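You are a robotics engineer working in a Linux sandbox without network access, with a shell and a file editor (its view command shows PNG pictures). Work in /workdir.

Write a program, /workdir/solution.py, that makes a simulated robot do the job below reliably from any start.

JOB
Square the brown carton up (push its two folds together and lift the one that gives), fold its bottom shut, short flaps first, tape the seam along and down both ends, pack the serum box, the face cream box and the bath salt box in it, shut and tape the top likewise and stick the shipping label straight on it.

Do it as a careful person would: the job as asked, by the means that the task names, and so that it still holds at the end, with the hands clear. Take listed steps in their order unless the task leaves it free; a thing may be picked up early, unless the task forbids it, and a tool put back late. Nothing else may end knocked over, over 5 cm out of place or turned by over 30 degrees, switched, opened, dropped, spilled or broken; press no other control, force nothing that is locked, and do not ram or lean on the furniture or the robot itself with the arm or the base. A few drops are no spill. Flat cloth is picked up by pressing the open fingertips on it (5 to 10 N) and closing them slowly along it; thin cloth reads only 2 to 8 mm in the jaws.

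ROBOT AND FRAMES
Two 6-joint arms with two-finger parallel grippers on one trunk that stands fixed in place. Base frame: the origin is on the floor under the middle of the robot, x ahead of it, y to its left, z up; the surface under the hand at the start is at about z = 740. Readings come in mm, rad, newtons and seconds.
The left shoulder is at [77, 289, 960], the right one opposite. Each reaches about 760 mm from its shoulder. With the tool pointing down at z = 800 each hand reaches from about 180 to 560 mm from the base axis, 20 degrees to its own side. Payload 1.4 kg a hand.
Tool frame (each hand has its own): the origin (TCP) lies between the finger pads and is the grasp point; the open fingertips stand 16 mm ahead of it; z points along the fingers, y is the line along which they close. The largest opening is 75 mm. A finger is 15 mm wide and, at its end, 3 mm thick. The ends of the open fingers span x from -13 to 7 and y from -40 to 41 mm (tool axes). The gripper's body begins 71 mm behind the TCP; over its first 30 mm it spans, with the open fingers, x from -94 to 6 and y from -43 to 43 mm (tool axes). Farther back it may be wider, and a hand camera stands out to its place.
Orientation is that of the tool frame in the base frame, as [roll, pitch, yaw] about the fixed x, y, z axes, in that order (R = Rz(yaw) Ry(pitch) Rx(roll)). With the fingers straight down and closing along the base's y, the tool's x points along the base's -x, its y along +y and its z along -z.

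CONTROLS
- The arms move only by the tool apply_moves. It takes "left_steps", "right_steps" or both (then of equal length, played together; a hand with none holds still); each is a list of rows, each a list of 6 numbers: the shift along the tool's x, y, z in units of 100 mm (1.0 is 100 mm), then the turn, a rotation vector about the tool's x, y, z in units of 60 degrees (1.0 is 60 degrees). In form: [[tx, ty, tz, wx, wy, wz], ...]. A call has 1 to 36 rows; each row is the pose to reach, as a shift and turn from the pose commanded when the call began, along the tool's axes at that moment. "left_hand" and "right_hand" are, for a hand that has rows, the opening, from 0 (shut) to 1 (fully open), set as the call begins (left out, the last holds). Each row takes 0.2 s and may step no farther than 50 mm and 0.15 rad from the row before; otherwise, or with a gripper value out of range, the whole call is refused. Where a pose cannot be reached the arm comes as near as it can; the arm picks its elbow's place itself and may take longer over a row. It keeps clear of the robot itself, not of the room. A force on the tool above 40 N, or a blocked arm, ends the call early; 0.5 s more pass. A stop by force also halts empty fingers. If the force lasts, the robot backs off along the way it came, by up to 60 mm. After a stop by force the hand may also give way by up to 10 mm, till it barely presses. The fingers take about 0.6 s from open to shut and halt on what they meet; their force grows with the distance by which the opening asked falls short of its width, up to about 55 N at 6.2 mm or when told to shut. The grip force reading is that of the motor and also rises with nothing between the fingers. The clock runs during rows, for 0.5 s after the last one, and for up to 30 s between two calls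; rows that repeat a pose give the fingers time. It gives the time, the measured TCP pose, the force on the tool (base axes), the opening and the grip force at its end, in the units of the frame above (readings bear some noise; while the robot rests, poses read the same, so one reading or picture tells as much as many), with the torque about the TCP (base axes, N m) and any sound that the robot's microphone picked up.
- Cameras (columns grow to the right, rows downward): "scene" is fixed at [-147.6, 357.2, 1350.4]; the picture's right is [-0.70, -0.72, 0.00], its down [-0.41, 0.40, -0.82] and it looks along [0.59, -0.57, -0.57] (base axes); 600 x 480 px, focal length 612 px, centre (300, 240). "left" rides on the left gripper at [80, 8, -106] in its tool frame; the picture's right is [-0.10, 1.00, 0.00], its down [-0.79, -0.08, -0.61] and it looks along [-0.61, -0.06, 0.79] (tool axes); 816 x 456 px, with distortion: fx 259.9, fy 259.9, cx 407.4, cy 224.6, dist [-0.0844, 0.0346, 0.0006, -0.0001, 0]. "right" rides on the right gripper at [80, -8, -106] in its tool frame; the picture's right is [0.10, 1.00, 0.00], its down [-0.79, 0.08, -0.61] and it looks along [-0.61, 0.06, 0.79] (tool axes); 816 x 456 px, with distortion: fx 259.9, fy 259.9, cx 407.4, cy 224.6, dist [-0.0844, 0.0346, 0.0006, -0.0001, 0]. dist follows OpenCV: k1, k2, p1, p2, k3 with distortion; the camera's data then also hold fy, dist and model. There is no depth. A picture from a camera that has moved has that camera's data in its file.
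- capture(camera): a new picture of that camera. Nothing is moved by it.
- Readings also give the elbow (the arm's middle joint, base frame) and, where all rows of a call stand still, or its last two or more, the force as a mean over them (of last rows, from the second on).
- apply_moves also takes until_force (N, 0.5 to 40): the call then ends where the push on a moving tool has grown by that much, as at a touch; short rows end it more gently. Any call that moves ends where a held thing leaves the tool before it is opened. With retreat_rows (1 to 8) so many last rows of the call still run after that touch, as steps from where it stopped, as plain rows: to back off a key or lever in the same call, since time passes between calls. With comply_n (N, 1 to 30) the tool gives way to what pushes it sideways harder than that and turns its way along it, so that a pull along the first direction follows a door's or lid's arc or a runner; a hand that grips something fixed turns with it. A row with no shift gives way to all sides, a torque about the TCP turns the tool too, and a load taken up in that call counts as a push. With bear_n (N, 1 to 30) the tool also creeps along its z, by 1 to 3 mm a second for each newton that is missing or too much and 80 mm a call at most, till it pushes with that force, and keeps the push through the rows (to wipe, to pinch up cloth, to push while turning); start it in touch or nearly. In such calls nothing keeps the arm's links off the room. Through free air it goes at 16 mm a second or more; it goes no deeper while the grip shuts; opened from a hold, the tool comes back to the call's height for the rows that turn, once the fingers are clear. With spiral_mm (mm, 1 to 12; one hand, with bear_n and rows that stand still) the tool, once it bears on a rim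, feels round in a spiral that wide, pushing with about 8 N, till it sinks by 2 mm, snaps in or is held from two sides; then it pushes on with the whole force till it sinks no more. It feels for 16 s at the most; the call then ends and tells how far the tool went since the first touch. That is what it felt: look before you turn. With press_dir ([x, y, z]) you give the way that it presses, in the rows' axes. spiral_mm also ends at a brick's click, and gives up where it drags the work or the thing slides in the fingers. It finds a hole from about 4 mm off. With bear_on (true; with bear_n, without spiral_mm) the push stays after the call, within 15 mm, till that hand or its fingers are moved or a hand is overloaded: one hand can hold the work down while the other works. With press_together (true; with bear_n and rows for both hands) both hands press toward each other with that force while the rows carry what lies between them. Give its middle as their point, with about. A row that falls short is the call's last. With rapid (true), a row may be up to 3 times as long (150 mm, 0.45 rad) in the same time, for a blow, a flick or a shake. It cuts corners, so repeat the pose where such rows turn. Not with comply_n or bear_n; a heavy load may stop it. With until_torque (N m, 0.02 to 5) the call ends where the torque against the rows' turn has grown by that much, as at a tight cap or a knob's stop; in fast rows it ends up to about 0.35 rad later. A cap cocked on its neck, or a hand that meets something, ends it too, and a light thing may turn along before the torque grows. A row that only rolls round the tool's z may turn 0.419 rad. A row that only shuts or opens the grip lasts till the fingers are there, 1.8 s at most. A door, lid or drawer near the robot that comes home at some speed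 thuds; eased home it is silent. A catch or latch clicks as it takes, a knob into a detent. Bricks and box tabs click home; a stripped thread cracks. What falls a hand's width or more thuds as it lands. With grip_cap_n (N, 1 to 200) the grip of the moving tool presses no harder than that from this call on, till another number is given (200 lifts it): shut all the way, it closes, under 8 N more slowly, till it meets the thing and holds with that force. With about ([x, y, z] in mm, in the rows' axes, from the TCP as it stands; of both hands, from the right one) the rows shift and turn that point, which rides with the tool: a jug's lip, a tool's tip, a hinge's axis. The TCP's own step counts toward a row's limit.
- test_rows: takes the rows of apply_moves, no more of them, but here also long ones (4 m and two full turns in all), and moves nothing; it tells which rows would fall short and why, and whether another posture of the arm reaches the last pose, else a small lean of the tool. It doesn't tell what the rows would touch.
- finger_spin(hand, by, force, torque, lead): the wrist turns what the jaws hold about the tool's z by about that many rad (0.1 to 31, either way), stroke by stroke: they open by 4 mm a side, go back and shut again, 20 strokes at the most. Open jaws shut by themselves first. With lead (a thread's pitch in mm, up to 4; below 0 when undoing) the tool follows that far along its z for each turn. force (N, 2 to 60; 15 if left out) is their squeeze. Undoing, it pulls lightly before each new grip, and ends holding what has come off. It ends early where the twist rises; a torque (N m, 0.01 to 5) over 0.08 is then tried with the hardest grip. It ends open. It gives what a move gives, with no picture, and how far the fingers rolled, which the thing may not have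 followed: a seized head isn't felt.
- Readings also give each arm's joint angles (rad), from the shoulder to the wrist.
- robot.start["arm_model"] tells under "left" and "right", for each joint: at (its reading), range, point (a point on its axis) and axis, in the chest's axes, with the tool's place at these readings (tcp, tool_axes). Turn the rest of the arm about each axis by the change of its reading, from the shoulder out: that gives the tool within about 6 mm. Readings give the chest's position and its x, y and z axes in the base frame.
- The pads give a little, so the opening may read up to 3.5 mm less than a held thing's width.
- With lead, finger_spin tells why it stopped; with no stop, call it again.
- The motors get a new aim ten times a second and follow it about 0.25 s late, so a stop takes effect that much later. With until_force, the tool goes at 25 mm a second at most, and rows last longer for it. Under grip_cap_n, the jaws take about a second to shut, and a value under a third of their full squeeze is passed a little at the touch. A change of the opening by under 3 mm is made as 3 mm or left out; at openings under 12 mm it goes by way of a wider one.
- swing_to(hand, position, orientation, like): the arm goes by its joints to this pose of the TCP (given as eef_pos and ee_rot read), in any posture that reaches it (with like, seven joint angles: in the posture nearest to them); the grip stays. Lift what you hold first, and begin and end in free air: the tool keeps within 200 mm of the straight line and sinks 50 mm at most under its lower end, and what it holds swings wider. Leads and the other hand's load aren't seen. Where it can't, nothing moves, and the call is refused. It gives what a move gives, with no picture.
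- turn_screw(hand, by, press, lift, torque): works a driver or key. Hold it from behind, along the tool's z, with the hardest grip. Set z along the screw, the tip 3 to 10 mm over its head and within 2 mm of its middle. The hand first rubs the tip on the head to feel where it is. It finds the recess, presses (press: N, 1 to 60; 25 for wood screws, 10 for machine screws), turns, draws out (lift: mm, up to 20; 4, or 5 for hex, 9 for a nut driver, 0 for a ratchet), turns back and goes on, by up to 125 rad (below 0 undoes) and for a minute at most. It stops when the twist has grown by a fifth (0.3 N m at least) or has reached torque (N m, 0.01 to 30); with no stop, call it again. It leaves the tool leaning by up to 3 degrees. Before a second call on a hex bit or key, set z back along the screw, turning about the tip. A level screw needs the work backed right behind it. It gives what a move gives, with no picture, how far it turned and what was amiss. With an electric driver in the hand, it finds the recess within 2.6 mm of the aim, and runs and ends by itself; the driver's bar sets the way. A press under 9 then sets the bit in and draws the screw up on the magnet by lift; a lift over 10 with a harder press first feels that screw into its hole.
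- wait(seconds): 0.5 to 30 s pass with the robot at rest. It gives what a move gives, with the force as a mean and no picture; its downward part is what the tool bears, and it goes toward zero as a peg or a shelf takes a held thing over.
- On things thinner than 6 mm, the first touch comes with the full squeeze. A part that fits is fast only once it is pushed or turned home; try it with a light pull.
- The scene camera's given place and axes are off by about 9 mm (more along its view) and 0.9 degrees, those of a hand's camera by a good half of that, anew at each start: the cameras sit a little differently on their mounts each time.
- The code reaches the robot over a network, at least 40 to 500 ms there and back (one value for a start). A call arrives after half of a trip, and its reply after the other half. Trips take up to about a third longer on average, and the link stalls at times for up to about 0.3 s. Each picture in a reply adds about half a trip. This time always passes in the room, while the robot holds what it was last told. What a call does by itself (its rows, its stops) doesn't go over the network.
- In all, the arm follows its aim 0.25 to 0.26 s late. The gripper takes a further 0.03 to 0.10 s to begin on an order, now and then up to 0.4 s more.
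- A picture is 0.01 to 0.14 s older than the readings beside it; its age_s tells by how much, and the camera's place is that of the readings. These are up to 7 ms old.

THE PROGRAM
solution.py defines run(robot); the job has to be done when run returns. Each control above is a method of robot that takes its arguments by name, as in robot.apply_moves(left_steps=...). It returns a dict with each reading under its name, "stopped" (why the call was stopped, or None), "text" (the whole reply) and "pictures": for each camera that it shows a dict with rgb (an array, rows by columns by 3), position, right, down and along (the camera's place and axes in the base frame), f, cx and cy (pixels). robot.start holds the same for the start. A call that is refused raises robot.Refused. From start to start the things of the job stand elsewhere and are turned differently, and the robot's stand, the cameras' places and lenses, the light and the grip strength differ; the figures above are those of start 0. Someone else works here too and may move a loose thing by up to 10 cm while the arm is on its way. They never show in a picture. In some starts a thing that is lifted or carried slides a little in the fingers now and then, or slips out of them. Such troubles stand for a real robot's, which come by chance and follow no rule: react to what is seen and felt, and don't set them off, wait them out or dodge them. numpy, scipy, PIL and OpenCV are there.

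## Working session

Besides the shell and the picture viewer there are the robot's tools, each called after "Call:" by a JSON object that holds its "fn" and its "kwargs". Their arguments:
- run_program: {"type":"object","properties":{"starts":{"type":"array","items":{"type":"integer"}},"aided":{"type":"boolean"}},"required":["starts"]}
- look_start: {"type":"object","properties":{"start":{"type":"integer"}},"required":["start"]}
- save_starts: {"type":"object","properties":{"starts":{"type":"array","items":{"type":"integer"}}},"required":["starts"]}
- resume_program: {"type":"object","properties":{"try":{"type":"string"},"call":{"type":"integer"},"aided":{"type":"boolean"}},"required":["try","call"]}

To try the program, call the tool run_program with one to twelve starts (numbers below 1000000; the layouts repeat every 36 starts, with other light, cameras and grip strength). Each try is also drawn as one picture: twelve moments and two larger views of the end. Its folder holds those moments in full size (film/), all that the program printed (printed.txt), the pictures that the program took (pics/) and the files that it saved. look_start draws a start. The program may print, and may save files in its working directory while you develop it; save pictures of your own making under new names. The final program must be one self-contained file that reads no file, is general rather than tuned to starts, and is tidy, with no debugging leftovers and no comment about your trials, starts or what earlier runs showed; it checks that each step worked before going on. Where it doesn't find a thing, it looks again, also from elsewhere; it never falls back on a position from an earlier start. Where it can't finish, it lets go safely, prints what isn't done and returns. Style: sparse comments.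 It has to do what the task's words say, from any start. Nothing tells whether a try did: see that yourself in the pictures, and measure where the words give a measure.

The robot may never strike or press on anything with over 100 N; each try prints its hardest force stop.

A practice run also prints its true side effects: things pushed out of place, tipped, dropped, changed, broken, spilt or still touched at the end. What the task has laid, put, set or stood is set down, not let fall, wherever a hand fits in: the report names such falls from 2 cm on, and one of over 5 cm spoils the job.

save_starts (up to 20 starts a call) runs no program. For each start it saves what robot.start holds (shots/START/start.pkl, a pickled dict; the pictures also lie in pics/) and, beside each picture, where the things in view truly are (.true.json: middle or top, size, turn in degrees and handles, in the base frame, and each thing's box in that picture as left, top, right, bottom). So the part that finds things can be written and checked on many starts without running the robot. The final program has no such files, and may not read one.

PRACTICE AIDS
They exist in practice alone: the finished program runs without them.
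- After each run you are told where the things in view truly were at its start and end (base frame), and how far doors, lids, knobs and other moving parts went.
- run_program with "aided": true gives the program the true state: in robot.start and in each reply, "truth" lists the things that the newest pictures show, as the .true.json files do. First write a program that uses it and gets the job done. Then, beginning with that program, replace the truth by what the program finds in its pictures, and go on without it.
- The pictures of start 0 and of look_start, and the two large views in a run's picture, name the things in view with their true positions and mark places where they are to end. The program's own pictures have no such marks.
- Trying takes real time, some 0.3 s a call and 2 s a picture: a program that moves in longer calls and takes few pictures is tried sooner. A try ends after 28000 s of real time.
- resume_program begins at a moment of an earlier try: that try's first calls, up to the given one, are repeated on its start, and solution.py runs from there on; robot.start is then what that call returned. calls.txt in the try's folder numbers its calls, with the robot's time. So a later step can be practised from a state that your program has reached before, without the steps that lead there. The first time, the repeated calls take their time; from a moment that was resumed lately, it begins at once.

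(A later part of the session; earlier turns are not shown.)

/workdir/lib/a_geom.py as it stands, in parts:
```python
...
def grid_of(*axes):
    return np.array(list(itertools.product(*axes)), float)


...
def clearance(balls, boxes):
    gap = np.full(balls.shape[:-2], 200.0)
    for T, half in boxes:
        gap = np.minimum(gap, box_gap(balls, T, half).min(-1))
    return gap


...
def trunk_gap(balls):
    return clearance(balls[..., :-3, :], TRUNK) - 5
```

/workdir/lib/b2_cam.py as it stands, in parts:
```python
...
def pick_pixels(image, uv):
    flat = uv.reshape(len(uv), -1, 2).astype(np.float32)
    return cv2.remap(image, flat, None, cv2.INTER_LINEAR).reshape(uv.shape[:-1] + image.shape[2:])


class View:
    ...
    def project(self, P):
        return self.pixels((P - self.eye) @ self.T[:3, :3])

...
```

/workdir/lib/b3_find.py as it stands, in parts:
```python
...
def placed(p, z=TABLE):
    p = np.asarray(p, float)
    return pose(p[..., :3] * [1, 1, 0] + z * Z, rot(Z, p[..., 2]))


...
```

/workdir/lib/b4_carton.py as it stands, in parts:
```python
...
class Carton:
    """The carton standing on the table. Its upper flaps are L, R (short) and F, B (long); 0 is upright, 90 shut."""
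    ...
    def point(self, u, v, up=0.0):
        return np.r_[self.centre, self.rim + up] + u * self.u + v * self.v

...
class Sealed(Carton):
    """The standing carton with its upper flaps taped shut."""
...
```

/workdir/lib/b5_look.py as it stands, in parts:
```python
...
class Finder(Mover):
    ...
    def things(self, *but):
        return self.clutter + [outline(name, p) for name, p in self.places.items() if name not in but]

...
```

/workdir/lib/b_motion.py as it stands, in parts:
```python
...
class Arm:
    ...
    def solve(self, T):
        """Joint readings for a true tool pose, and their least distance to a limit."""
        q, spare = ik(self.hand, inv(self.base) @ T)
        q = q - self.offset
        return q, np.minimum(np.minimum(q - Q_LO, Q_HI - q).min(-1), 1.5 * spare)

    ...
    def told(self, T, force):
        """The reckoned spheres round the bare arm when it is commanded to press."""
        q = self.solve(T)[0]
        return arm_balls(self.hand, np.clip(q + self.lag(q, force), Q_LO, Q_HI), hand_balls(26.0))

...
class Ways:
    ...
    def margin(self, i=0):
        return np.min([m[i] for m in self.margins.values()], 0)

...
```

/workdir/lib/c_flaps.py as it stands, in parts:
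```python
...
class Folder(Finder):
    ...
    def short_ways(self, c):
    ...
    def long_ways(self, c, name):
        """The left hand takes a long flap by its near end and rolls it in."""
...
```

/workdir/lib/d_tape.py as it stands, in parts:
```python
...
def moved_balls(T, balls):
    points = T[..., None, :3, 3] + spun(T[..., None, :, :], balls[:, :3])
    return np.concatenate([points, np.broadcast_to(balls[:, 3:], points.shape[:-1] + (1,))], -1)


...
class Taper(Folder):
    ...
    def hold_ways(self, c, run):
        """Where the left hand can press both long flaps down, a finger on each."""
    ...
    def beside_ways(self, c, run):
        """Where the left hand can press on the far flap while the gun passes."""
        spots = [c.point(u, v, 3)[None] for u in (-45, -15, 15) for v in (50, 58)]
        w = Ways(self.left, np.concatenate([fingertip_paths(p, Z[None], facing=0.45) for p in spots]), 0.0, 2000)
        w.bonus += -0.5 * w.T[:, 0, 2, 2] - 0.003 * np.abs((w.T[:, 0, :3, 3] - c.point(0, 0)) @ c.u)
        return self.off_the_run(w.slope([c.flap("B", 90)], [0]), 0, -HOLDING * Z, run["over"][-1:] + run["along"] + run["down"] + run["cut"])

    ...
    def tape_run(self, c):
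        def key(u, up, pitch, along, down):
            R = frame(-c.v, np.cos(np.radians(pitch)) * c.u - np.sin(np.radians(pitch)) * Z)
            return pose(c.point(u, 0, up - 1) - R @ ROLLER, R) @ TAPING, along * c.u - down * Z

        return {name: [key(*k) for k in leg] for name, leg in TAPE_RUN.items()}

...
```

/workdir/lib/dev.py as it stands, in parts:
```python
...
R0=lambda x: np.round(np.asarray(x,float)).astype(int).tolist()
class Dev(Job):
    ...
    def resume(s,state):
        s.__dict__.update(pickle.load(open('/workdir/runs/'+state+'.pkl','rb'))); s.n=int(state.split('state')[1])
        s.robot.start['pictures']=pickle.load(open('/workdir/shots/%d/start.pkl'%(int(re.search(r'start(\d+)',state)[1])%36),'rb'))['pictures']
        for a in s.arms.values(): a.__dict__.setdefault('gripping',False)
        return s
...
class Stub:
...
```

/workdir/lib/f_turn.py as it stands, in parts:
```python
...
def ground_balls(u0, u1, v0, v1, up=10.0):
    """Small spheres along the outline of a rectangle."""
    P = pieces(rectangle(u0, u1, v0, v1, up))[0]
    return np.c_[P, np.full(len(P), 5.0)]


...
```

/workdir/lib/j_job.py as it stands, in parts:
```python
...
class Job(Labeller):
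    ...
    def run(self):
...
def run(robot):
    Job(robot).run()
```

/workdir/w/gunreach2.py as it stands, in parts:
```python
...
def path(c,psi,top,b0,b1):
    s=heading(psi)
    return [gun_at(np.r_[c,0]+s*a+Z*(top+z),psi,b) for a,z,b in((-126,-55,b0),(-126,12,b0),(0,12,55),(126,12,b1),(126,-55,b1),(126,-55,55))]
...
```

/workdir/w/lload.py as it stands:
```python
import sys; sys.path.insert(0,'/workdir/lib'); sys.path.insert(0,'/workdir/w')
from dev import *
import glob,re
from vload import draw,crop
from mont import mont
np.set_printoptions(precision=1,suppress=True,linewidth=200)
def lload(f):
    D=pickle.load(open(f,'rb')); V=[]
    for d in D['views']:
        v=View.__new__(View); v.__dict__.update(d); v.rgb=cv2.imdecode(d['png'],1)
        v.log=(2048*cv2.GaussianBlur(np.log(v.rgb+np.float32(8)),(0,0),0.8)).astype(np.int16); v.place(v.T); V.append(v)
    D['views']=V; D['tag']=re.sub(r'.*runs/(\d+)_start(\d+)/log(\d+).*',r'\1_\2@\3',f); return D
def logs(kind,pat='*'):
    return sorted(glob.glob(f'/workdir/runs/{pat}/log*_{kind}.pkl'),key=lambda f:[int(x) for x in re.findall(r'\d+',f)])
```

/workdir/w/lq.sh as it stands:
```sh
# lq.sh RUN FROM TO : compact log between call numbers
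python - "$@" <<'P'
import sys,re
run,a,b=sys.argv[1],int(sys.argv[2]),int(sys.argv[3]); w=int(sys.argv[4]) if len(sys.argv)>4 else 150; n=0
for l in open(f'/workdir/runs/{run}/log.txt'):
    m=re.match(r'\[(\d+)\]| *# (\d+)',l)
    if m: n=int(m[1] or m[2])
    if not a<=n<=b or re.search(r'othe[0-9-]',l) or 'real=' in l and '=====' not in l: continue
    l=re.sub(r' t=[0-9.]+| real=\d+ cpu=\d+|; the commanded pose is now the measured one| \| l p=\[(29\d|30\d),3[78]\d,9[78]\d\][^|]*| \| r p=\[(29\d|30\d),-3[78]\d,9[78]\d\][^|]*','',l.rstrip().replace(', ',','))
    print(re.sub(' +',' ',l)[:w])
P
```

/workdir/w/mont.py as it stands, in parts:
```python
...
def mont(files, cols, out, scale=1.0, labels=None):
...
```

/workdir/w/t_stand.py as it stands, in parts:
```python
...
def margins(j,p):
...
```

```bash
cd /workdir; sed -n 80,218p lib/h_square.py; cat lib/b4_carton.py
```

```text
            i = short[np.argmin((cost - np.minimum(margin, 1.05))[short])]
            best = P[i]
        trace('flat', now, best, margin[i])  #D
        return best, margin[i]

    def drag_ways(self, hand, path, spots):
        points = [(placed(path) @ np.r_[u, v, 11, 1])[:, :3] for u, v in spots]
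        return touch_ways(self.arms[hand], points, [outline("flat carton", p) for p in path], self.things("flat carton"))

    def drag(self, goal):
        """Slides the flat carton under the fingertips: with both hands, which turns it too, or else with the right."""
        now = self.places["flat carton"]
        path = between(now, goal, 4)
        ways = [self.drag_ways("left", path, [(-75, -25), (-75, 25), (-30, 0)]), self.drag_ways("right", path, [(225, 0), (170, 0)])]
        if min(w.margin() for w in ways) > 0.35:
            paths = dict(zip(HANDS, best_pair(*ways, (0, -1))))
        else:
            path = between(now, path[-1] + 75 * (heading(goal[2]) - heading(now[2])) + (now - goal) * Z, 4)
            paths = dict(right=self.drag_ways("right", path, [(75, 0)]).best())
        above = {"left": resting_pose("left"), **{h: shifted(T[0], 45 * Z) for h, T in paths.items()}}
        self.approach("flat carton", lambda: self.travel(self.around(), dict.fromkeys(paths, 0), **above), list(paths), 25)
        self.go(mm=12, rows=3, **{h: [T[0], (T[0], -6 * Z)] for h, T in paths.items()})
        pull = {h: 3 * unit(T[-1][:3, 3] - T[0][:3, 3] + 1e-3) for h, T in paths.items()}
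        self.go(mm=14, hold=2, **{h: [(K, pull[h] - 6 * Z) for K in T[1:-1]] + [(T[-1], -6 * Z)] for h, T in paths.items()})
        self.show('dragged')  #D
        for _ in range(3):
            behind = {h: (put(T[-1], TIP) - put(self.arms[h].at, TIP)) * [1, 1, 0] for h, T in paths.items()}
            if max(map(np.linalg.norm, behind.values())) < 7:
                break
            self.go(rows=3, hold=1, **{h: (shifted(self.arms[h].goal, 0.8 * d), -6 * Z) for h, d in behind.items()})
            self.show('further')  #D
        self.places["flat carton"] = path[-1]
        self.go(rows=2, **{h: [self.arms[h].at, shifted(T[-1], 45 * Z)] for h, T in paths.items()})

    def arrange(self):
        """Takes the gun and the boxes out of the way. Gives a place for the flat carton where both hands reach its folds, and its margin."""
        self.leftmost = max(self.places[name][1] for name in SIZES)
        self.gun_home = self.places["gun"]
        self.move_gun(self.parking())
        self.stands = {rim: self.best_stand(rim) for rim in (ON_FLAPS, ON_BOTTOM)}
        (goal, margin), now = self.flat_place(), self.places["flat carton"]
        zone = lambda p, middle, half: (placed(p) @ pose([*middle, 0]), np.array([*half, 60.0]))
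        zones = [zone(goal, (-160, 0), (88, 95)), zone(goal, (50, 0), (225, 140)), zone(self.lying_place(*MOVABLE), (0, -32), (150, 130))]
        zones += [zone(p, (0, 0), (150, 115)) for p in self.stands.values()]
        self.clear_away(zones + [zone(p, (75, 0), (193, 134)) for p in between(now, goal, 5)[1:]])
        return goal, margin

    def draw_in(self, goal, margin):
        def fits(least):
            p = self.places["flat carton"]
            near = np.linalg.norm((p - goal) * [1, 1, 2]) < 9
            return min(self.flat_margins(p[None])[0], self.tip_margin(p)) > (min(least, 0.15) if near else least)

        self.persist(lambda: self.drag(goal), lambda: self.locate("flat carton"), lambda: fits(min(0.7, 0.6 * margin)), 4, lambda: fits(0))

    def crack(self, back, lifted, u):
        """Pushes the folds together in short shoves, ever harder, until the far one gives and rises along its arc."""
        fold = pose(self.right.at[:3, 3], lifted(0)[:3, :3])
        slip = (fold[:3, 3] - lifted(0)[:3, 3]) @ u * u
        backing = lambda force: (back, force * u - (4 + force / 8) * Z)
        shove = lambda force, lift: (shifted(fold, lift * Z), (0.5 + force * lift / 370) * Z - force * u)
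        width = apart(self.left.at, self.right.at)[0]
        self.go(rows=2, left=[backing(8), backing(13)], right=[shove(8, 8), shove(13, 18)])
        for peak, rows in ((30, 2), (32, 3), (34, 3)):
            steps = [(0.75 * peak, 22), *[(peak, lift) for lift in np.linspace(27, 33, rows)], (12, 38)]
            self.go(mm=20, left=[backing(force) for force, _ in steps] + [backing(7), backing(7)],
                    right=[shove(*step) for step in steps] + [(shifted(lifted(a), slip), self.raising(a, u, 7)) for a in (24, 40)])
            narrower = width - apart(self.left.at, self.right.at)[0]
            self.show(f'shove {peak} {narrower:.0f}')  #D
            if narrower > 48:
                raise Failed("the fingers slip off the fold")
            if narrower > 16:
                return slip
            self.go(rows=3, left=backing(13), right=shove(13, 18))
        self.go(rows=2, left=[backing(5)], right=[shove(5, 0), fold])
        raise Failed("the folds do not give")

    @staticmethod
    def raising(angle, u, force):
        return -force * unit(u * (220 + 150 * np.cos(np.radians(angle))) + 150 * np.sin(np.radians(angle)) * Z)

    def square(self):
        """Pushes the two folds together, lifts the far one and takes it past upright, since the creases spring back."""
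        flat = self.carton is None
        place, first = (self.places["flat carton"], 0.0) if flat else (self.carton.state[:3], 90 - self.carton.shear)
        F, u = placed(place), heading(place[2])
        left, right = self.square_ways(place[None])
        above, back = left.best()
        right.best()
        lifted, astride = (lambda angle, poses=poses: F @ poses(np.array([angle], float))[right.index[0], 0] for poses in (lifting_poses, straddling_poses))
        over = lambda: shifted(astride(max(first - 10, 12)), spun(F, OVER))
        near = dict(left=above, right=shifted(lifted(0), 24 * u + 35 * Z) if flat else over())
        go = lambda: self.travel(self.around(), dict(left=0, right=0 if flat else 75), **near)
        self.approach("flat carton", go, HANDS, 7) if flat else self.approach_carton(go, HANDS)
        self.go(mm=14, left=shifted(back, 8 * Z - 22 * u), right=shifted(near["right"], -27 * flat * Z))
        self.go(mm=4, left=[shifted(back, -22 * u), (shifted(back, -22 * u), -4 * Z)], right=shifted(near["right"], -35 * flat * Z))
        if flat:
            self.go(rows=4, hold=1, left=(back, 4 * u - 5 * Z), right=(lifted(0), -5 * u))
            self.show('touch')  #D
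            back = pose(self.left.at[:3, 3], back[:3, :3])
            F, first = shifted(F, self.crack(back, lifted, u)), 36.0
            self.carton = Lying(np.r_[F[:2, 3], place[2]], ON_FLAPS)
            del self.places["flat carton"]
            self.go(left=(back, 2 * u - 4 * Z), right=[(lifted(a), self.raising(a, u, 3)) for a in (55, 70, 85, 99)] +
                    [shifted(lifted(a), 6 * u) for a in (85, 70, 55, 42)] + [shifted(lifted(first), 25 * u), over()])
        self.go(rows=2, grips=dict(right=75), left=(back, 2 * u - 4 * Z), right=[over(), shifted(over(), -OVER[2] * Z)])
        self.show('astride')  #D
        keys = [(astride(angle), -along * u - down * Z) for angle, along, down in CREASING]
        self.go(mm=20, right=[(astride(a), self.raising(a, u, 2.5)) for a in np.arange(max(first - 8, 14), 75, 12)] + [k for k in keys[:3]])
        self.show('99')  #D
        self.go(left=[shifted(back, 10 * Z - 10 * u), shifted(back, 70 * Z - 55 * u), shifted(back, 150 * Z - 130 * u)])
        self.go(mm=14, right=keys[3:-1])
        self.go(mm=5, hold=1, right=keys[-1])
        self.show('136')  #D
        self.call("wait", seconds=self.creasing)
        self.creasing += 8
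        self.go(mm=20, right=[(T, 0.6 * force) for T, force in keys[-2:2:-1]] + [astride(97), shifted(astride(92), 20 * u + 55 * Z)])

    def track_squared(self):
        c = self.carton
        if c is None:
            return self.locate("flat carton")
        views = self.sight(corners(*c.bulk()[0], 25))
        self.carton, share, _ = self.likeliest(views, [c, *c.variants()], 80, 15)
        if share < 0.4:
            self.places["flat carton"], self.carton = c.state[:3], None
            if not self.spot("flat carton", views, 130, 30):
                self.carton = Lying(self.places.pop("flat carton"), ON_FLAPS)
                self.track()

    def square_up(self):
        def act():
            if self.carton is None:
                self.draw_in(*plan)
            self.square()

        plan, self.creasing = self.arrange(), 9.0
        self.persist(act, self.track_squared, lambda: self.carton and self.carton.shear < 4)
        self.stand_up()
from b3_find import *


# ---------------------------------------------------------------- the carton

ON_FLAPS, ON_BOTTOM = TABLE + 177, TABLE + 103


class Carton:
    """The carton standing on the table. Its upper flaps are L, R (short) and F, B (long); 0 is upright, 90 shut."""

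    period, patches, faint = 180, (), 0.42
    spread = np.array([20.0, 20, 10, 3, 8, 8, 8, 8])

    def __init__(self, place, rim, **angles):
        self.rim, self.state = rim, np.r_[place[:3], 0.0, [angles.get(k, 0.0) for k in "LRFB"]]

    @property
    def state(self):
        return np.r_[self.centre, self.yaw, self.shear, [self.angle[k] for k in "LRFB"]]

    @state.setter
    def state(self, p):
        self.centre, self.yaw, self.shear, self.angle = np.array(p[:2], float), p[2], p[3], dict(zip("LRFB", p[4:]))
        self.u, self.v, self.across = heading(self.yaw), heading(self.yaw + 90), heading(self.yaw + 90 - self.shear)

    def at(self, state):
        other = copy.copy(self)
        other.state = state
        return other

    def variants(self):
        """The carton as it may be if the last step has gone otherwise."""
        usual = np.array([(0, 0, -6, -6), (90, 90, -10, -10), (90, 90, -10, 42), (90, 90, 42, 42)])
        leaning = [self.at(np.r_[self.state[:3], shear, self.state[4:]]) for shear in (0, 13) if self.rim == ON_FLAPS and abs(shear - self.shear) > 6]
        return leaning + [self.at(np.r_[self.state[:3], 0, angles]) for angles in usual if np.abs(angles - self.state[4:]).sum() > 40]

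    def merit(self, views):
        """What speaks for this state, apart from its edges."""
        return 0.0

    def point(self, u, v, up=0.0):
        return np.r_[self.centre, self.rim + up] + u * self.u + v * self.v

    def hinge(self, name):
        """Middle of the hinge, the way out, and half the hinge's length."""
        sign = 1 if name in "RB" else -1
        if name in "LR":
            return self.point(111.7 * sign, 0, -4), sign * heading(self.yaw - self.shear), 73
        return self.point(0, 0) + 76.7 * sign * self.across, sign * self.v, 110

    def flap_axes(self, name, angle):
        """Direction from the hinge to the free edge, and the outer normal."""
        out, a = self.hinge(name)[1], np.radians(np.asarray(angle, float))[..., None]
        return np.cos(a) * Z - np.sin(a) * out, np.cos(a) * out + np.sin(a) * Z

    def flap(self, name, angle=None):
        at, _, half = self.hinge(name)
        d, n = self.flap_axes(name, self.angle[name] if angle is None else angle)
        return box(at + 37.5 * d, frame(n, d), [37.5, half, 2])

    def flap_grasp(self, name, angle, along, radius, skew, flip):
        """Tool poses that pinch a flap; at a skew of 0 they come over its edge, at -90 from its end at L or F."""
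        (d, n), s, side = self.flap_axes(name, angle), np.radians(skew)[:, None], self.u if name in "FB" else self.across
        z = -np.cos(s) * d - np.sin(s) * side
        at = self.hinge(name)[0] + np.multiply.outer(along, side) + np.multiply.outer(radius, d)
        return pose(at, frame(z, flip[:, None] * np.cross(n, z)))

    def wall(self, name):
        at, out, half = self.hinge(name)
        height = (at[2] - TABLE) / 2
        return box(at - height * Z, frame(out, Z), [height, half + 2, 2])

    def parts(self, but=""):
        return [self.wall(k) for k in "LRFB"] + [self.flap(k) for k in "LRFB" if k not in but]

    def bulk(self):
        top = self.rim + 75 * max(np.cos(np.radians(min(self.angle[k], 90))) for k in "LRFB")
        return [box(np.r_[self.centre, (top + TABLE) / 2], rot(Z, self.yaw), [113.5, 78.5, (top - TABLE) / 2])] + \
            [self.flap(k) for k in "LRFB" if self.angle[k] < -4]

    def flap_edges(self, name, angle):
        at, out, half = self.hinge(name)
        d, n = self.flap_axes(name, angle)
        a, b = (at + 0.5 * n + s * (half - 2) * np.cross(Z, out) for s in (-1, 1))
        return [[a + 76 * d, b + 76 * d], [a + 6 * d, a + 76 * d], [b + 6 * d, b + 76 * d], [a + out, b + out]]

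    def model(self, p):
        c = self.at(p)
        edges = [edge for k in "LRFB" for edge in c.flap_edges(k, c.angle[k])[:3 + (self.angle[k] > 25)]]
        feet = np.array([c.point(0, 0, TABLE + 1 - c.rim) + 113 * a * c.u + 78 * b * c.across for a, b in ((1, 1), (1, -1), (-1, -1), (-1, 1))])
        return np.r_[edges, loop(feet), np.stack([feet, feet + (c.rim - TABLE - 4) * Z], 1)], c.parts()


class Sealed(Carton):
    """The standing carton with its upper flaps taped shut."""

    faint = 0.2

    def __init__(self, place, rim):
        super().__init__(place, rim, **dict.fromkeys("LRFB", 90.0))

    def variants(self):
        return []

    def model(self, p):
        edges, solid = block(-113, 113, -78, 78, 1, self.rim - TABLE + 1)
        return carried(placed(p), edges, [solid])

    def merit(self, views):
        return 0.25 * np.nan_to_num(self.tape_shares(views)[0])

    def tape_shares(self, views):
        """How much of the seam, and of the end walls below it, shows the tape's colour; nan where they are not seen."""
        lines = [[self.point(u, 0, 1) for u in range(-100, 101, 10)]]
        lines += [[self.point(114 * s, 0, -down) for down in range(10, 41, 6)] for s in (-1, 1)]
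        shares = []
        for line in lines:
            P, marks = np.array(line)[:, None] + np.array([-62, -50, -6, 0, 6, 50, 62])[:, None] * self.v, []
            for v in views:
                seen, blue = v.shows(P, self.model(self.state)[1]).all(1), v.colours(v.project(P)) @ [-1, 0, 1]
                if np.linalg.norm(v.project(P[0, 3]) - v.project(P[-1, 3])) > 7:
                    marks += list(np.sort(blue[seen][:, [0, 1, 5, 6]])[:, 1] - blue[seen, 2:5].mean(1) > 0.07)
            shares.append(np.mean(marks) if len(marks) > 3 else np.nan)
        return np.array(shares)


class Lying(Carton):
    """The carton on its wall F, with its upper flaps toward the robot. Its centre is that of this wall."""

    def variants(self):
        return [self.at(np.r_[self.state[:3], shear, 0, 0, 0, 0]) for shear in (0, 18, 36, 54) if self.rim == ON_FLAPS and abs(shear - self.shear) > 8]

    def bulk(self):
        depth = self.rim - TABLE - 50.5
        lean = 78 * np.sin(np.radians(self.shear))
        return [box(np.r_[self.centre, TABLE + 79] + (depth - 126) / 2 * self.v + lean * self.u, rot(Z, self.yaw),
                    [113.5 + abs(lean), (depth + 126) / 2, 79])]

    def model(self, p):
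        laid = pose(78.5 * heading(90 - p[3])[[0, 2, 1]], rot(X, 90)) @ pose([0, 0, 50.5 - self.rim])
        return carried(placed(p) @ laid, *super().model(np.r_[0, 0, 0, p[3:]]))


def support(views, edges, solids, others):
    """How much the pictures speak for each of several sets of edges, which are cut up alike."""
    counts = pieces(edges[0])[2]
    P, D = (np.concatenate(part) for part in zip(*(pieces(e, counts)[:2] for e in edges)))
    total = np.zeros(len(P))
    for v in views:
        seen = v.shows(P, others, solids)
        if seen.any():
            at, normal, worth = v.edges_near(P[seen], D[seen], 5)
            miss = dot(v.project(P[seen]) - at, normal) * np.linalg.norm(P[seen] - v.eye, axis=1) / v.K[0, 0]
            total[seen] += np.clip((worth - Carton.faint) / 0.45, 0, 1) * np.exp(-0.5 * (miss / 3) ** 2) - 0.27
    return total.reshape(len(edges), -1).sum(1)


def follow(views, carton, span, turn, others=()):
    """The carton as the pictures show it near its last state, the share of its edges that was found, and their number."""
    refit = lambda c, p, *reaches: fit(views, c.model, p, c.spread, others, reaches, c.faint)
    last, angles = carton.state, np.arange(-34.0, 112, 2)
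    starts = [last] + [p for p, _ in search(views, carton, last, span, turn)]
    carton = carton.at(max((refit(carton, p, 12, 8, 5) for p in starts), key=lambda f: f[1] + carton.at(f[0]).merit(views))[0])
    for k in "FBLR" if type(carton) is Carton else "":
        worth = support(views, np.array([carton.flap_edges(k, a)[:3] for a in angles]), carton.parts(k), others)
        carton.angle[k] = angles[np.argmax(worth - np.minimum(0.1 * np.abs(angles - last[4 + "LRFB".index(k)]), 3))]
    p, share, count = refit(carton, carton.state, 8, 6, 5, 3.5)
    return carton.at(p), share + 0.5 * carton.at(p).merit(views), count
```

```bash
cd /workdir; grep -n "folding its bottom" runs/095_start46/log.txt; bash w/lq.sh 095_start46 70 150 200 | grep -v "^ way" | head -40; ls runs/099_start46/pics | sed -n 1,200p | tr '\n' ' ' | cut -c1-2500; cat w/mont.py
```

```text
43:[78] t=186.5 real=704 cpu=65    ===== folding its bottom shut
[70] confirm [0,2,0] 0.59 57 true [-2,-5,0]
[72] gripped| r p=[357,-151,920] e=[2,-4,8]/3 W=[-1,1,-2] o=3.1
[73] stands| r p=[502,-174,974] e=[2,0,0]/2 W=[-1,0,-3] o=3.1
[78] track Carton [461,-233,-46,5,0,-2,-1,1] err [4,-2,0,0,0,-2,-1,0] 0.52 170 1
[78] ===== folding its bottom shut
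 pair 46 l:reac2.7,trun16.2,cart1.6,flap1.0,room6.3 r:reac1.1,trun10.1,cart1.7,flap1.3,room7.8
[82] confirm [-2,3,0] 0.73 72 true [-4,2,0]
[86] led | l p=[511,-157,968] e=[0,-2,0]/1 W=[0,1,0] o=2.7 | r p=[413,-308,965] e=[-1,1,-3]/0 W=[0,0,1] o=2.7
[91] track Carton [462,-231,-48,3,1,-1,-16,-12] err [3,1,0,2,1,-1,-4,0] 0.51 166 1
 pair 86 l:reac1.2,trun8.0,flap1.5,room4.9 r:reac0.5,trun16.2,flap0.8,room5.4
[95] confirm [1,-3,0] 0.44 129 true [-3,-1,0]
[96] in | l p=[363,-170,931] e=[2,-1,43]/3 W=[3,-7,-12] o=74.9 | r p=[507,-337,944] e=[2,-4,53]/5 W=[3,-1,-20] o=74.5
[97] pinched | l p=[370,-178,923] e=[9,-8,35]/5 W=[1,-4,-9] o=17.9 | r p=[508,-336,929] e=[3,-3,38]/4 W=[2,0,-15] o=17.6
[102] track Carton [483,-257,-45,-2,58,50,-13,-17] err [3,-3,0,-1,7,-1,0,-4] 0.37 177 5
[105] track Carton [485,-254,-45,-1,52,50,-15,-14] err [5,-1,0,0,0,-1,-2,-2] 0.42 363 5
[107] confirm [-2,1,-1] 0.71 61 true [-5,1,0]
[110] led| r p=[393,-295,963] e=[-3,-2,-4]/1 W=[0,0,1] o=2.7
[115] track Carton [458,-234,-48,1,51,50,-14,-12] err [3,0,0,1,0,-1,-2,0] 0.61 156 1
 pair 85 l:reac1.2,trun7.8,flap1.5,room4.9 r:reac0.6,trun16.2,flap0.8,room5.4
[118] confirm [1,0,1] 0.57 130 true [-3,0,0]
[119] in | l p=[362,-172,890] e=[3,2,2]/0 W=[0,-1,-3] o=74.9 | r p=[495,-337,888] e=[-7,0,-3]/2 W=[1,-1,-1] o=74.9
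 # 120 stopped in row 3 (left hand): the held thing left the tool
[123] pinched | l p=[363,-174,887] e=[4,-1,-1]/0 W=[0,0,-2] o=17.2 | r p=[504,-339,887] e=[2,-2,-4]/1 W=[0,0,-1] o=17.2
 # 124 left hand out of reach,approached as far as the arm can: row 1 (row 1: the arm can't take that pose from this posture; short by 0.0 mm and 0.052 rad)
[130] track Carton [461,-239,-48,0,95,95,-11,-15] err [2,-3,0,0,0,-1,2,-3] 0.37 194 5
[132] confirm [-3,2,-2] 0.72 15 true [-2,3,0]
[134] flap held | l p=[460,-101,976] e=[0,0,0]/0 W=[0,0,0] o=2.7
[136] creased | l p=[403,-153,921] e=[-1,0,-3]/1 W=[0,0,-7] o=2.7
[142] track Carton [457,-236,-47,3,93,94,-13,46] err [1,0,1,1,-2,-1,0,-1] 0.52 165 1
[144] confirm [-5,2,-1] 0.9 22 true [-1,0,-1]
[146] flap held | l p=[317,-222,977] e=[-1,-1,1]/0 W=[0,0,0] o=2.7
[148] creased | l p=[371,-169,921] e=[-1,1,-3]/1 W=[1,-2,-8] o=2.7
000_left.json 000_left.png 000_right.json 000_right.png 000_scene.json 000_scene.png 002_left.json 002_left.png 003_right.json 003_right.png 006_left.json 006_left.png 007_right.json 007_right.png 009_left.json 009_left.png 010_right.json 010_right.png 013_left.json 013_left.png 014_right.json 014_right.png 018_left.json 018_left.png 019_right.json 019_right.png 021_left.json 021_left.png 022_right.json 022_right.png 025_left.json 025_left.png 026_right.json 026_right.png 028_left.json 028_left.png 029_right.json 029_right.png 031_left.json 031_left.png 032_right.json 032_right.png 035_right.json 035_right.png 046_right.json 046_right.png 049_left.json 049_left.png 061_left.json 061_left.png 062_right.json 062_right.png 082_left.json 082_left.png 083_right.json 083_right.png 085_right.json 085_right.png 097_left.json 097_left.png 098_right.json 098_right.png 101_left.json 101_left.png 102_right.json 102_right.png 112_left.json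 112_left.png 113_right.json 113_right.png 117_left.json 117_left.png 118_right.json 118_right.png 121_left.json 121_left.png 122_right.json 122_right.png 134_left.json 134_left.png 135_right.json 135_right.png 138_left.json 138_left.png 139_right.json 139_right.png 142_left.json 142_left.png 143_right.json 143_right.png 149_right.json 149_right.png 151_right.json 151_right.png 153_right.json 153_right.png 155_right.json 155_right.png 157_right.json 157_right.png 160_right.json 160_right.png 169_right.json 169_right.png 
import sys, numpy as np, cv2
def mont(files, cols, out, scale=1.0, labels=None):
    ims=[cv2.imread(f) if isinstance(f,str) else f for f in files]
    ims=[cv2.resize(i,None,fx=scale,fy=scale,interpolation=cv2.INTER_AREA if scale<1 else cv2.INTER_CUBIC) for i in ims]
    h=max(i.shape[0] for i in ims); w=max(i.shape[1] for i in ims)
    rows=(len(ims)+cols-1)//cols
    M=np.zeros((rows*h,cols*w,3),np.uint8)
    for k,i in enumerate(ims):
        r,c=divmod(k,cols); M[r*h:r*h+i.shape[0],c*w:c*w+i.shape[1]]=i
        if labels: cv2.putText(M,str(labels[k]),(c*w+4,r*h+18),0,0.6,(0,255,0),2)
    cv2.imwrite(out,M)
if __name__=='__main__':
    out=sys.argv[1]; cols=int(sys.argv[2]); sc=float(sys.argv[3]); fs=sys.argv[4:]
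    mont(fs,cols,out,sc,[f.split('/')[-1].split('.')[0] for f in fs])
```

```bash
cd /workdir; python w/mont.py w/a.png 2 1.0 runs/099_start46/pics/117_left.png runs/099_start46/pics/118_right.png runs/099_start46/pics/121_left.png runs/099_start46/pics/122_right.png; sed -n 108,130p runs/099_start46/calls.txt | cut -c1-150; grep -n "gauge" runs/099_start46/log.txt
```

```text
108 252.1 s apply_moves
109 255.7 s apply_moves
110 257.0 s apply_moves
111 257.1 s capture
112 257.2 s capture
113 262.5 s apply_moves
114 264.1 s apply_moves
115 264.1 s capture
116 264.2 s capture
117 272.9 s apply_moves
118 273.1 s capture
119 273.2 s capture
120 282.5 s apply_moves
121 283.7 s apply_moves
122 285.2 s apply_moves
123 289.2 s apply_moves
124 289.3 s capture
125 292.3 s apply_moves
126 292.4 s capture
127 294.8 s apply_moves
128 294.8 s capture
129 298.4 s apply_moves
130 298.5 s capture
3:    gauge [-1, 10] 1.6 edge 248.0
```

View /workdir/w/a.png

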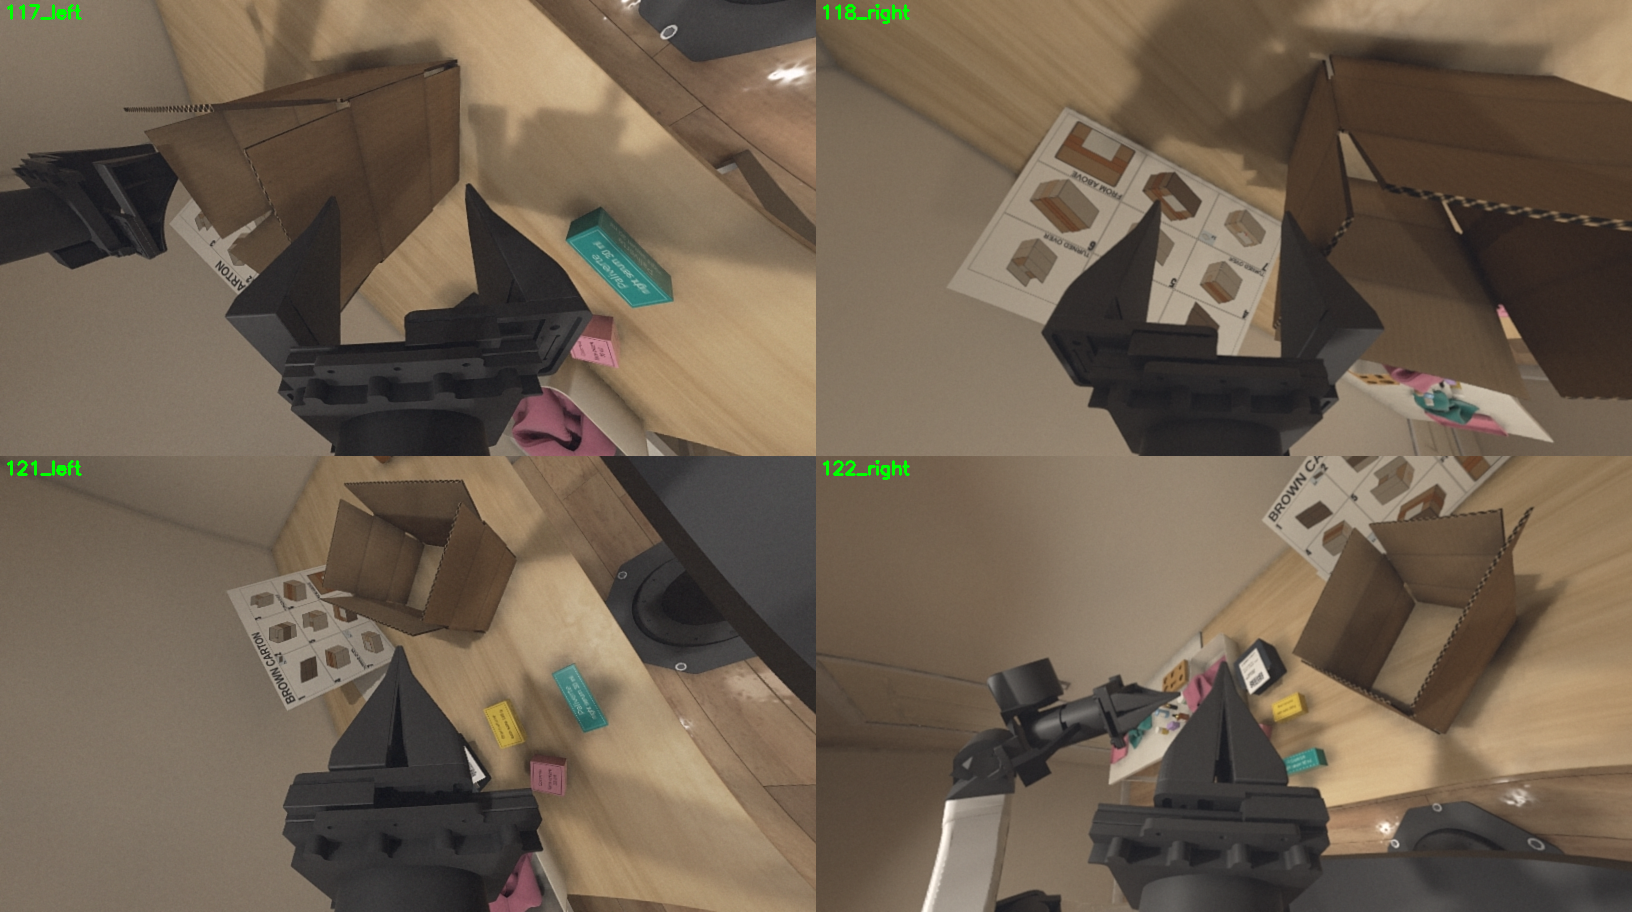

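```bash
cd /workdir; cat > w/t_st.py <<'E'
import sys; sys.path.insert(0,'/workdir/lib')
from dev import *
import b_motion
j=Dev(Stub()).resume(sys.argv[1]); rim=float(sys.argv[2])
print({k:R0(v) for k,v in j.places.items()}, j.edge)
j.places={n:p for n,p in j.places.items() if n not in MOVABLE}
for p in grid_of((410,430,452,476),(-210,-232,-254),(-38,-45,-52,-60)):
    c=Carton(p,rim,F=-10,B=-10); run=j.tape_run(c)
    gap=clearance(moved_balls(placed(p[None]),ground_balls(-114,114,-79,79)),j.things())[0]
    if gap<5: continue
    T,F=(np.array(x) for x in zip(*[k for leg in run.values() for k in leg]))
    reach=j.right.solve(T)[1].min(); tg=trunk_gap(j.right.told(T,F)).min()
    W=[*j.short_ways(c),j.long_ways(c,'B'),j.long_ways(c,'F'),j.hold_ways(c,run),j.beside_ways(c,run)]
    print(R0(p),'gap %d'%gap,'run %.2f trunk %d'%(reach/0.4,tg),*['%s %.1f%s'%(n,w.margin(),min(w.margins,key=lambda k:w.margins[k][0])[:2]) for n,w in zip(('sL','sR','lB','lF','hold','bes'),W)])
E
ls runs/099_start76/state*; python w/t_st.py 099_start76/state151 917
```

```text
runs/099_start76/state0.pkl
runs/099_start76/state103.pkl
runs/099_start76/state107.pkl
runs/099_start76/state116.pkl
runs/099_start76/state119.pkl
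runs/099_start76/state127.pkl
runs/099_start76/state129.pkl
runs/099_start76/state139.pkl
runs/099_start76/state141.pkl
runs/099_start76/state151.pkl
runs/099_start76/state153.pkl
runs/099_start76/state168.pkl
runs/099_start76/state170.pkl
runs/099_start76/state185.pkl
runs/099_start76/state187.pkl
runs/099_start76/state202.pkl
runs/099_start76/state204.pkl
runs/099_start76/state219.pkl
runs/099_start76/state222.pkl
runs/099_start76/state224.pkl
runs/099_start76/state233.pkl
runs/099_start76/state28.pkl
runs/099_start76/state30.pkl
runs/099_start76/state39.pkl
runs/099_start76/state41.pkl
runs/099_start76/state52.pkl
runs/099_start76/state60.pkl
runs/099_start76/state63.pkl
runs/099_start76/state72.pkl
runs/099_start76/state75.pkl
runs/099_start76/state91.pkl
runs/099_start76/state93.pkl
{'label': [515, -67, -3], 'serum box': [245, -23, 29], 'face cream box': [344, 78, -4], 'gun': [326, -724, 10], 'bath salt box': [372, -40, 270]} 182.0
[410, -210, -38] gap 9 run 0.93 trunk -17 sL 1.1re sR 1.3re lB -2.5tr lF -0.0fl hold 1.3re bes 1.3gu
[410, -210, -45] gap 10 run 1.16 trunk 0 sL 1.7re sR 1.2re lB -1.7tr lF 0.0fl hold 1.6re bes 1.3gu
[410, -232, -38] gap 27 run 0.78 trunk -16 sL 1.1re sR 1.2re lB -2.5tr lF -0.0fl hold 1.8re bes 1.3gu
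[410, -232, -45] gap 22 run 1.11 trunk 0 sL 1.6re sR 1.4re lB -1.5tr lF -0.0fl hold 2.3re bes 1.3gu
[410, -232, -52] gap 15 run 1.07 trunk 16 sL 1.4re sR 1.5re lB -0.0tr lF 0.5fl hold 2.5re bes 1.0gu
[410, -232, -60] gap 9 run 0.96 trunk 34 sL 1.8fl sR 1.1re lB 1.3re lF 1.4re hold 2.5re bes -0.6gu
[410, -254, -38] gap 44 run 0.65 trunk -16 sL 0.7re sR 1.0fl lB -2.4tr lF -0.0fl hold 1.3re bes 1.3gu
[410, -254, -45] gap 37 run 0.94 trunk 0 sL 1.0re sR 1.4re lB -1.3tr lF -0.0fl hold 1.2re bes 1.3gu
[410, -254, -52] gap 29 run 1.09 trunk 16 sL 1.3re sR 1.3re lB 0.0tr lF 0.5fl hold 1.5re bes 1.2gu
[410, -254, -60] gap 18 run 0.99 trunk 34 sL 1.5re sR 1.7re lB 1.6tr lF 1.6fl hold 1.6re bes -0.1gu
[430, -232, -38] gap 15 run 0.73 trunk 1 sL 1.0re sR 1.0fl lB -0.9tr lF -0.0fl hold 1.3re bes 1.3gu
[430, -232, -45] gap 7 run 1.08 trunk 14 sL 1.5re sR 1.2re lB 0.0tr lF 0.9tr hold 1.7re bes 1.3gu
[430, -232, -52] gap 5 run 1.22 trunk 30 sL 1.4re sR 1.2re lB 1.1tr lF 1.5re hold 1.9re bes 0.6gu
[430, -254, -38] gap 31 run 0.59 trunk -1 sL 0.3re sR 1.0fl lB -0.9tr lF 0.3tr hold 0.8re bes 1.3gu
[430, -254, -45] gap 23 run 0.90 trunk 13 sL 0.9fl sR 1.0fl lB -0.0tr lF 1.0tr hold 1.0re bes 1.3gu
[430, -254, -52] gap 14 run 1.25 trunk 29 sL 0.9re sR 1.4re lB 1.1tr lF 1.6fl hold 1.0re bes 0.8gu
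[452, -254, -38] gap 18 run 0.57 trunk 13 sL 0.4re sR 0.7re lB 0.3tr lF 1.6fl hold 0.2re bes 1.2gu
[452, -254, -45] gap 10 run 0.90 trunk 28 sL 0.4re sR 1.0fl lB 1.3tr lF 1.6fl hold 0.4re bes 1.3gu
```

```bash
cd /workdir; python w/t_ends.py "099_*" 2>&1 | tail -5; cat w/t_ends.py
```

```text
from lload import *
def wall_image(v,c,s):
    vs,ds=np.arange(-80,80,.5),np.arange(-25,100,.5)
    P=c.point(0,0)+np.where(ds>0,114,114+ds)[:,None,None]*s*c.u+vs[None,:,None]*c.v-np.maximum(ds,0)[:,None,None]*Z
    im=pick_pixels(v.rgb,v.project(P))[...,::-1].copy(); im[~v.shows(P,c.model(c.state)[1])]//=4
    for d in range(0,100,10): im[int((d+25)*2),:12 if d%50 else 30]=255
    return cv2.convertScaleAbs(im,alpha=1.4)
if __name__=='__main__':
    ims=[];lab=[]
    for f in [f for p in sys.argv[1:] for f in (glob.glob('/workdir/runs/'+p) if 'pkl' in p else logs('tape',p))]:
        D=lload(f); c=Sealed(D['p'],D['carton'].rim)
        for s in (-1,1):
            v=max(D['views'],key=lambda v:s*unit(v.eye-c.point(114*s,0,-30))@c.u); ims.append(wall_image(v,c,s)[::2,::2] if 'half' in os.environ else wall_image(v,c,s)); lab.append(D['tag'][4:]+' '+'LR'[s>0])
    mont(ims,8 if 'half' in os.environ else 4,'a.png',1.0,lab)
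```

```bash
cd /workdir/w; half=1 python t_ends.py "099_*" 2>&1 | tail -5; python -c "
import cv2; a=cv2.imread('a.png'); print(a.shape)"
```

```text
(1000, 1280, 3)
```

View /workdir/w/a.png

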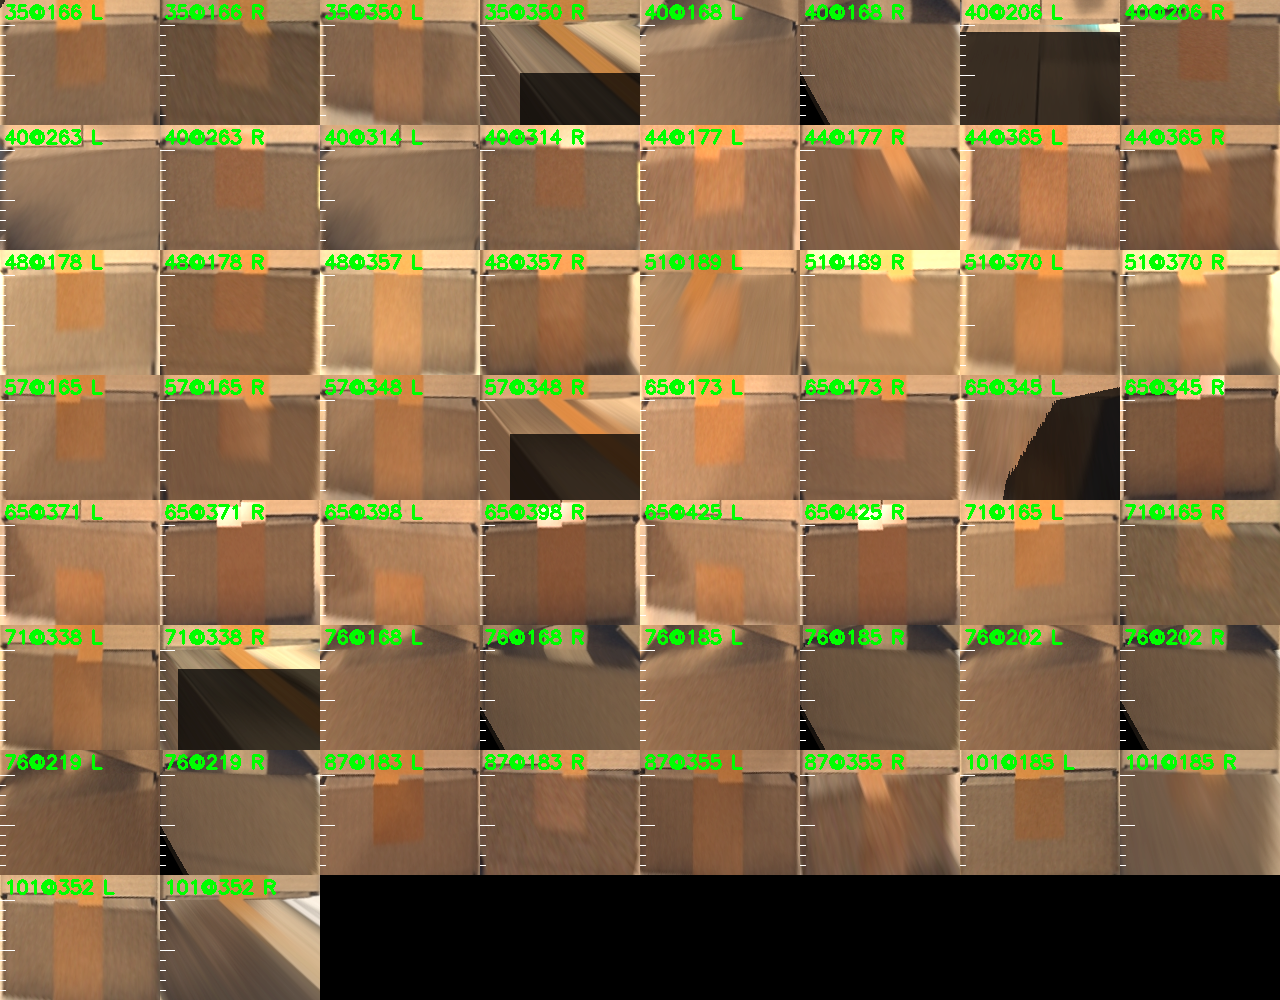

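```bash
cd /workdir; grep -H "TAPE" runs/099_start48/log.txt runs/094_start19/log.txt runs/095_start31/log.txt runs/099_start44/log.txt runs/099_start101/log.txt; cat > w/t_top.py <<'E'
from lload import *
ims=[];lab=[]
for f in sys.argv[1:]:
    D=lload('/workdir/runs/'+f); c=Sealed(D['p'],D['carton'].rim)
    for v in D['views'][:2]:
        us,vs=np.arange(-125,125,.5),np.arange(-85,85,.5)
        P=c.point(0,0,1)+us[None,:,None]*c.u-vs[:,None,None]*c.v
        ims.append(cv2.convertScaleAbs(pick_pixels(v.rgb,v.project(P))[...,::-1].copy(),alpha=1.1)); lab.append(f[4:16])
mont(ims,2,'a.png',1.0,lab)
E
cd w; python t_top.py 099_start48/log357_tape.pkl 099_start65/log345_tape.pkl
```

```text
runs/099_start48/log.txt:[178] TAPE [1.0, 1.0, 1.0]
runs/099_start48/log.txt:[357] TAPE [0.98, 1.0, 1.0]
runs/094_start19/log.txt:[181] TAPE [0.86, 1.0, 1.0]
runs/094_start19/log.txt:[342] TAPE [0.9, 1.0, 1.0]
runs/095_start31/log.txt:[187] TAPE [1.0, 1.0, 1.0]
runs/095_start31/log.txt:[359] TAPE [1.0, 1.0, 0.5]
runs/099_start44/log.txt:[177] TAPE [0.9, 1.0, 1.0]
runs/099_start44/log.txt:[365] TAPE [0.83, 1.0, 1.0]
runs/099_start101/log.txt:[185] TAPE [1.0, 1.0, 1.0]
runs/099_start101/log.txt:[352] TAPE [1.0, 1.0, 0.5]
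```

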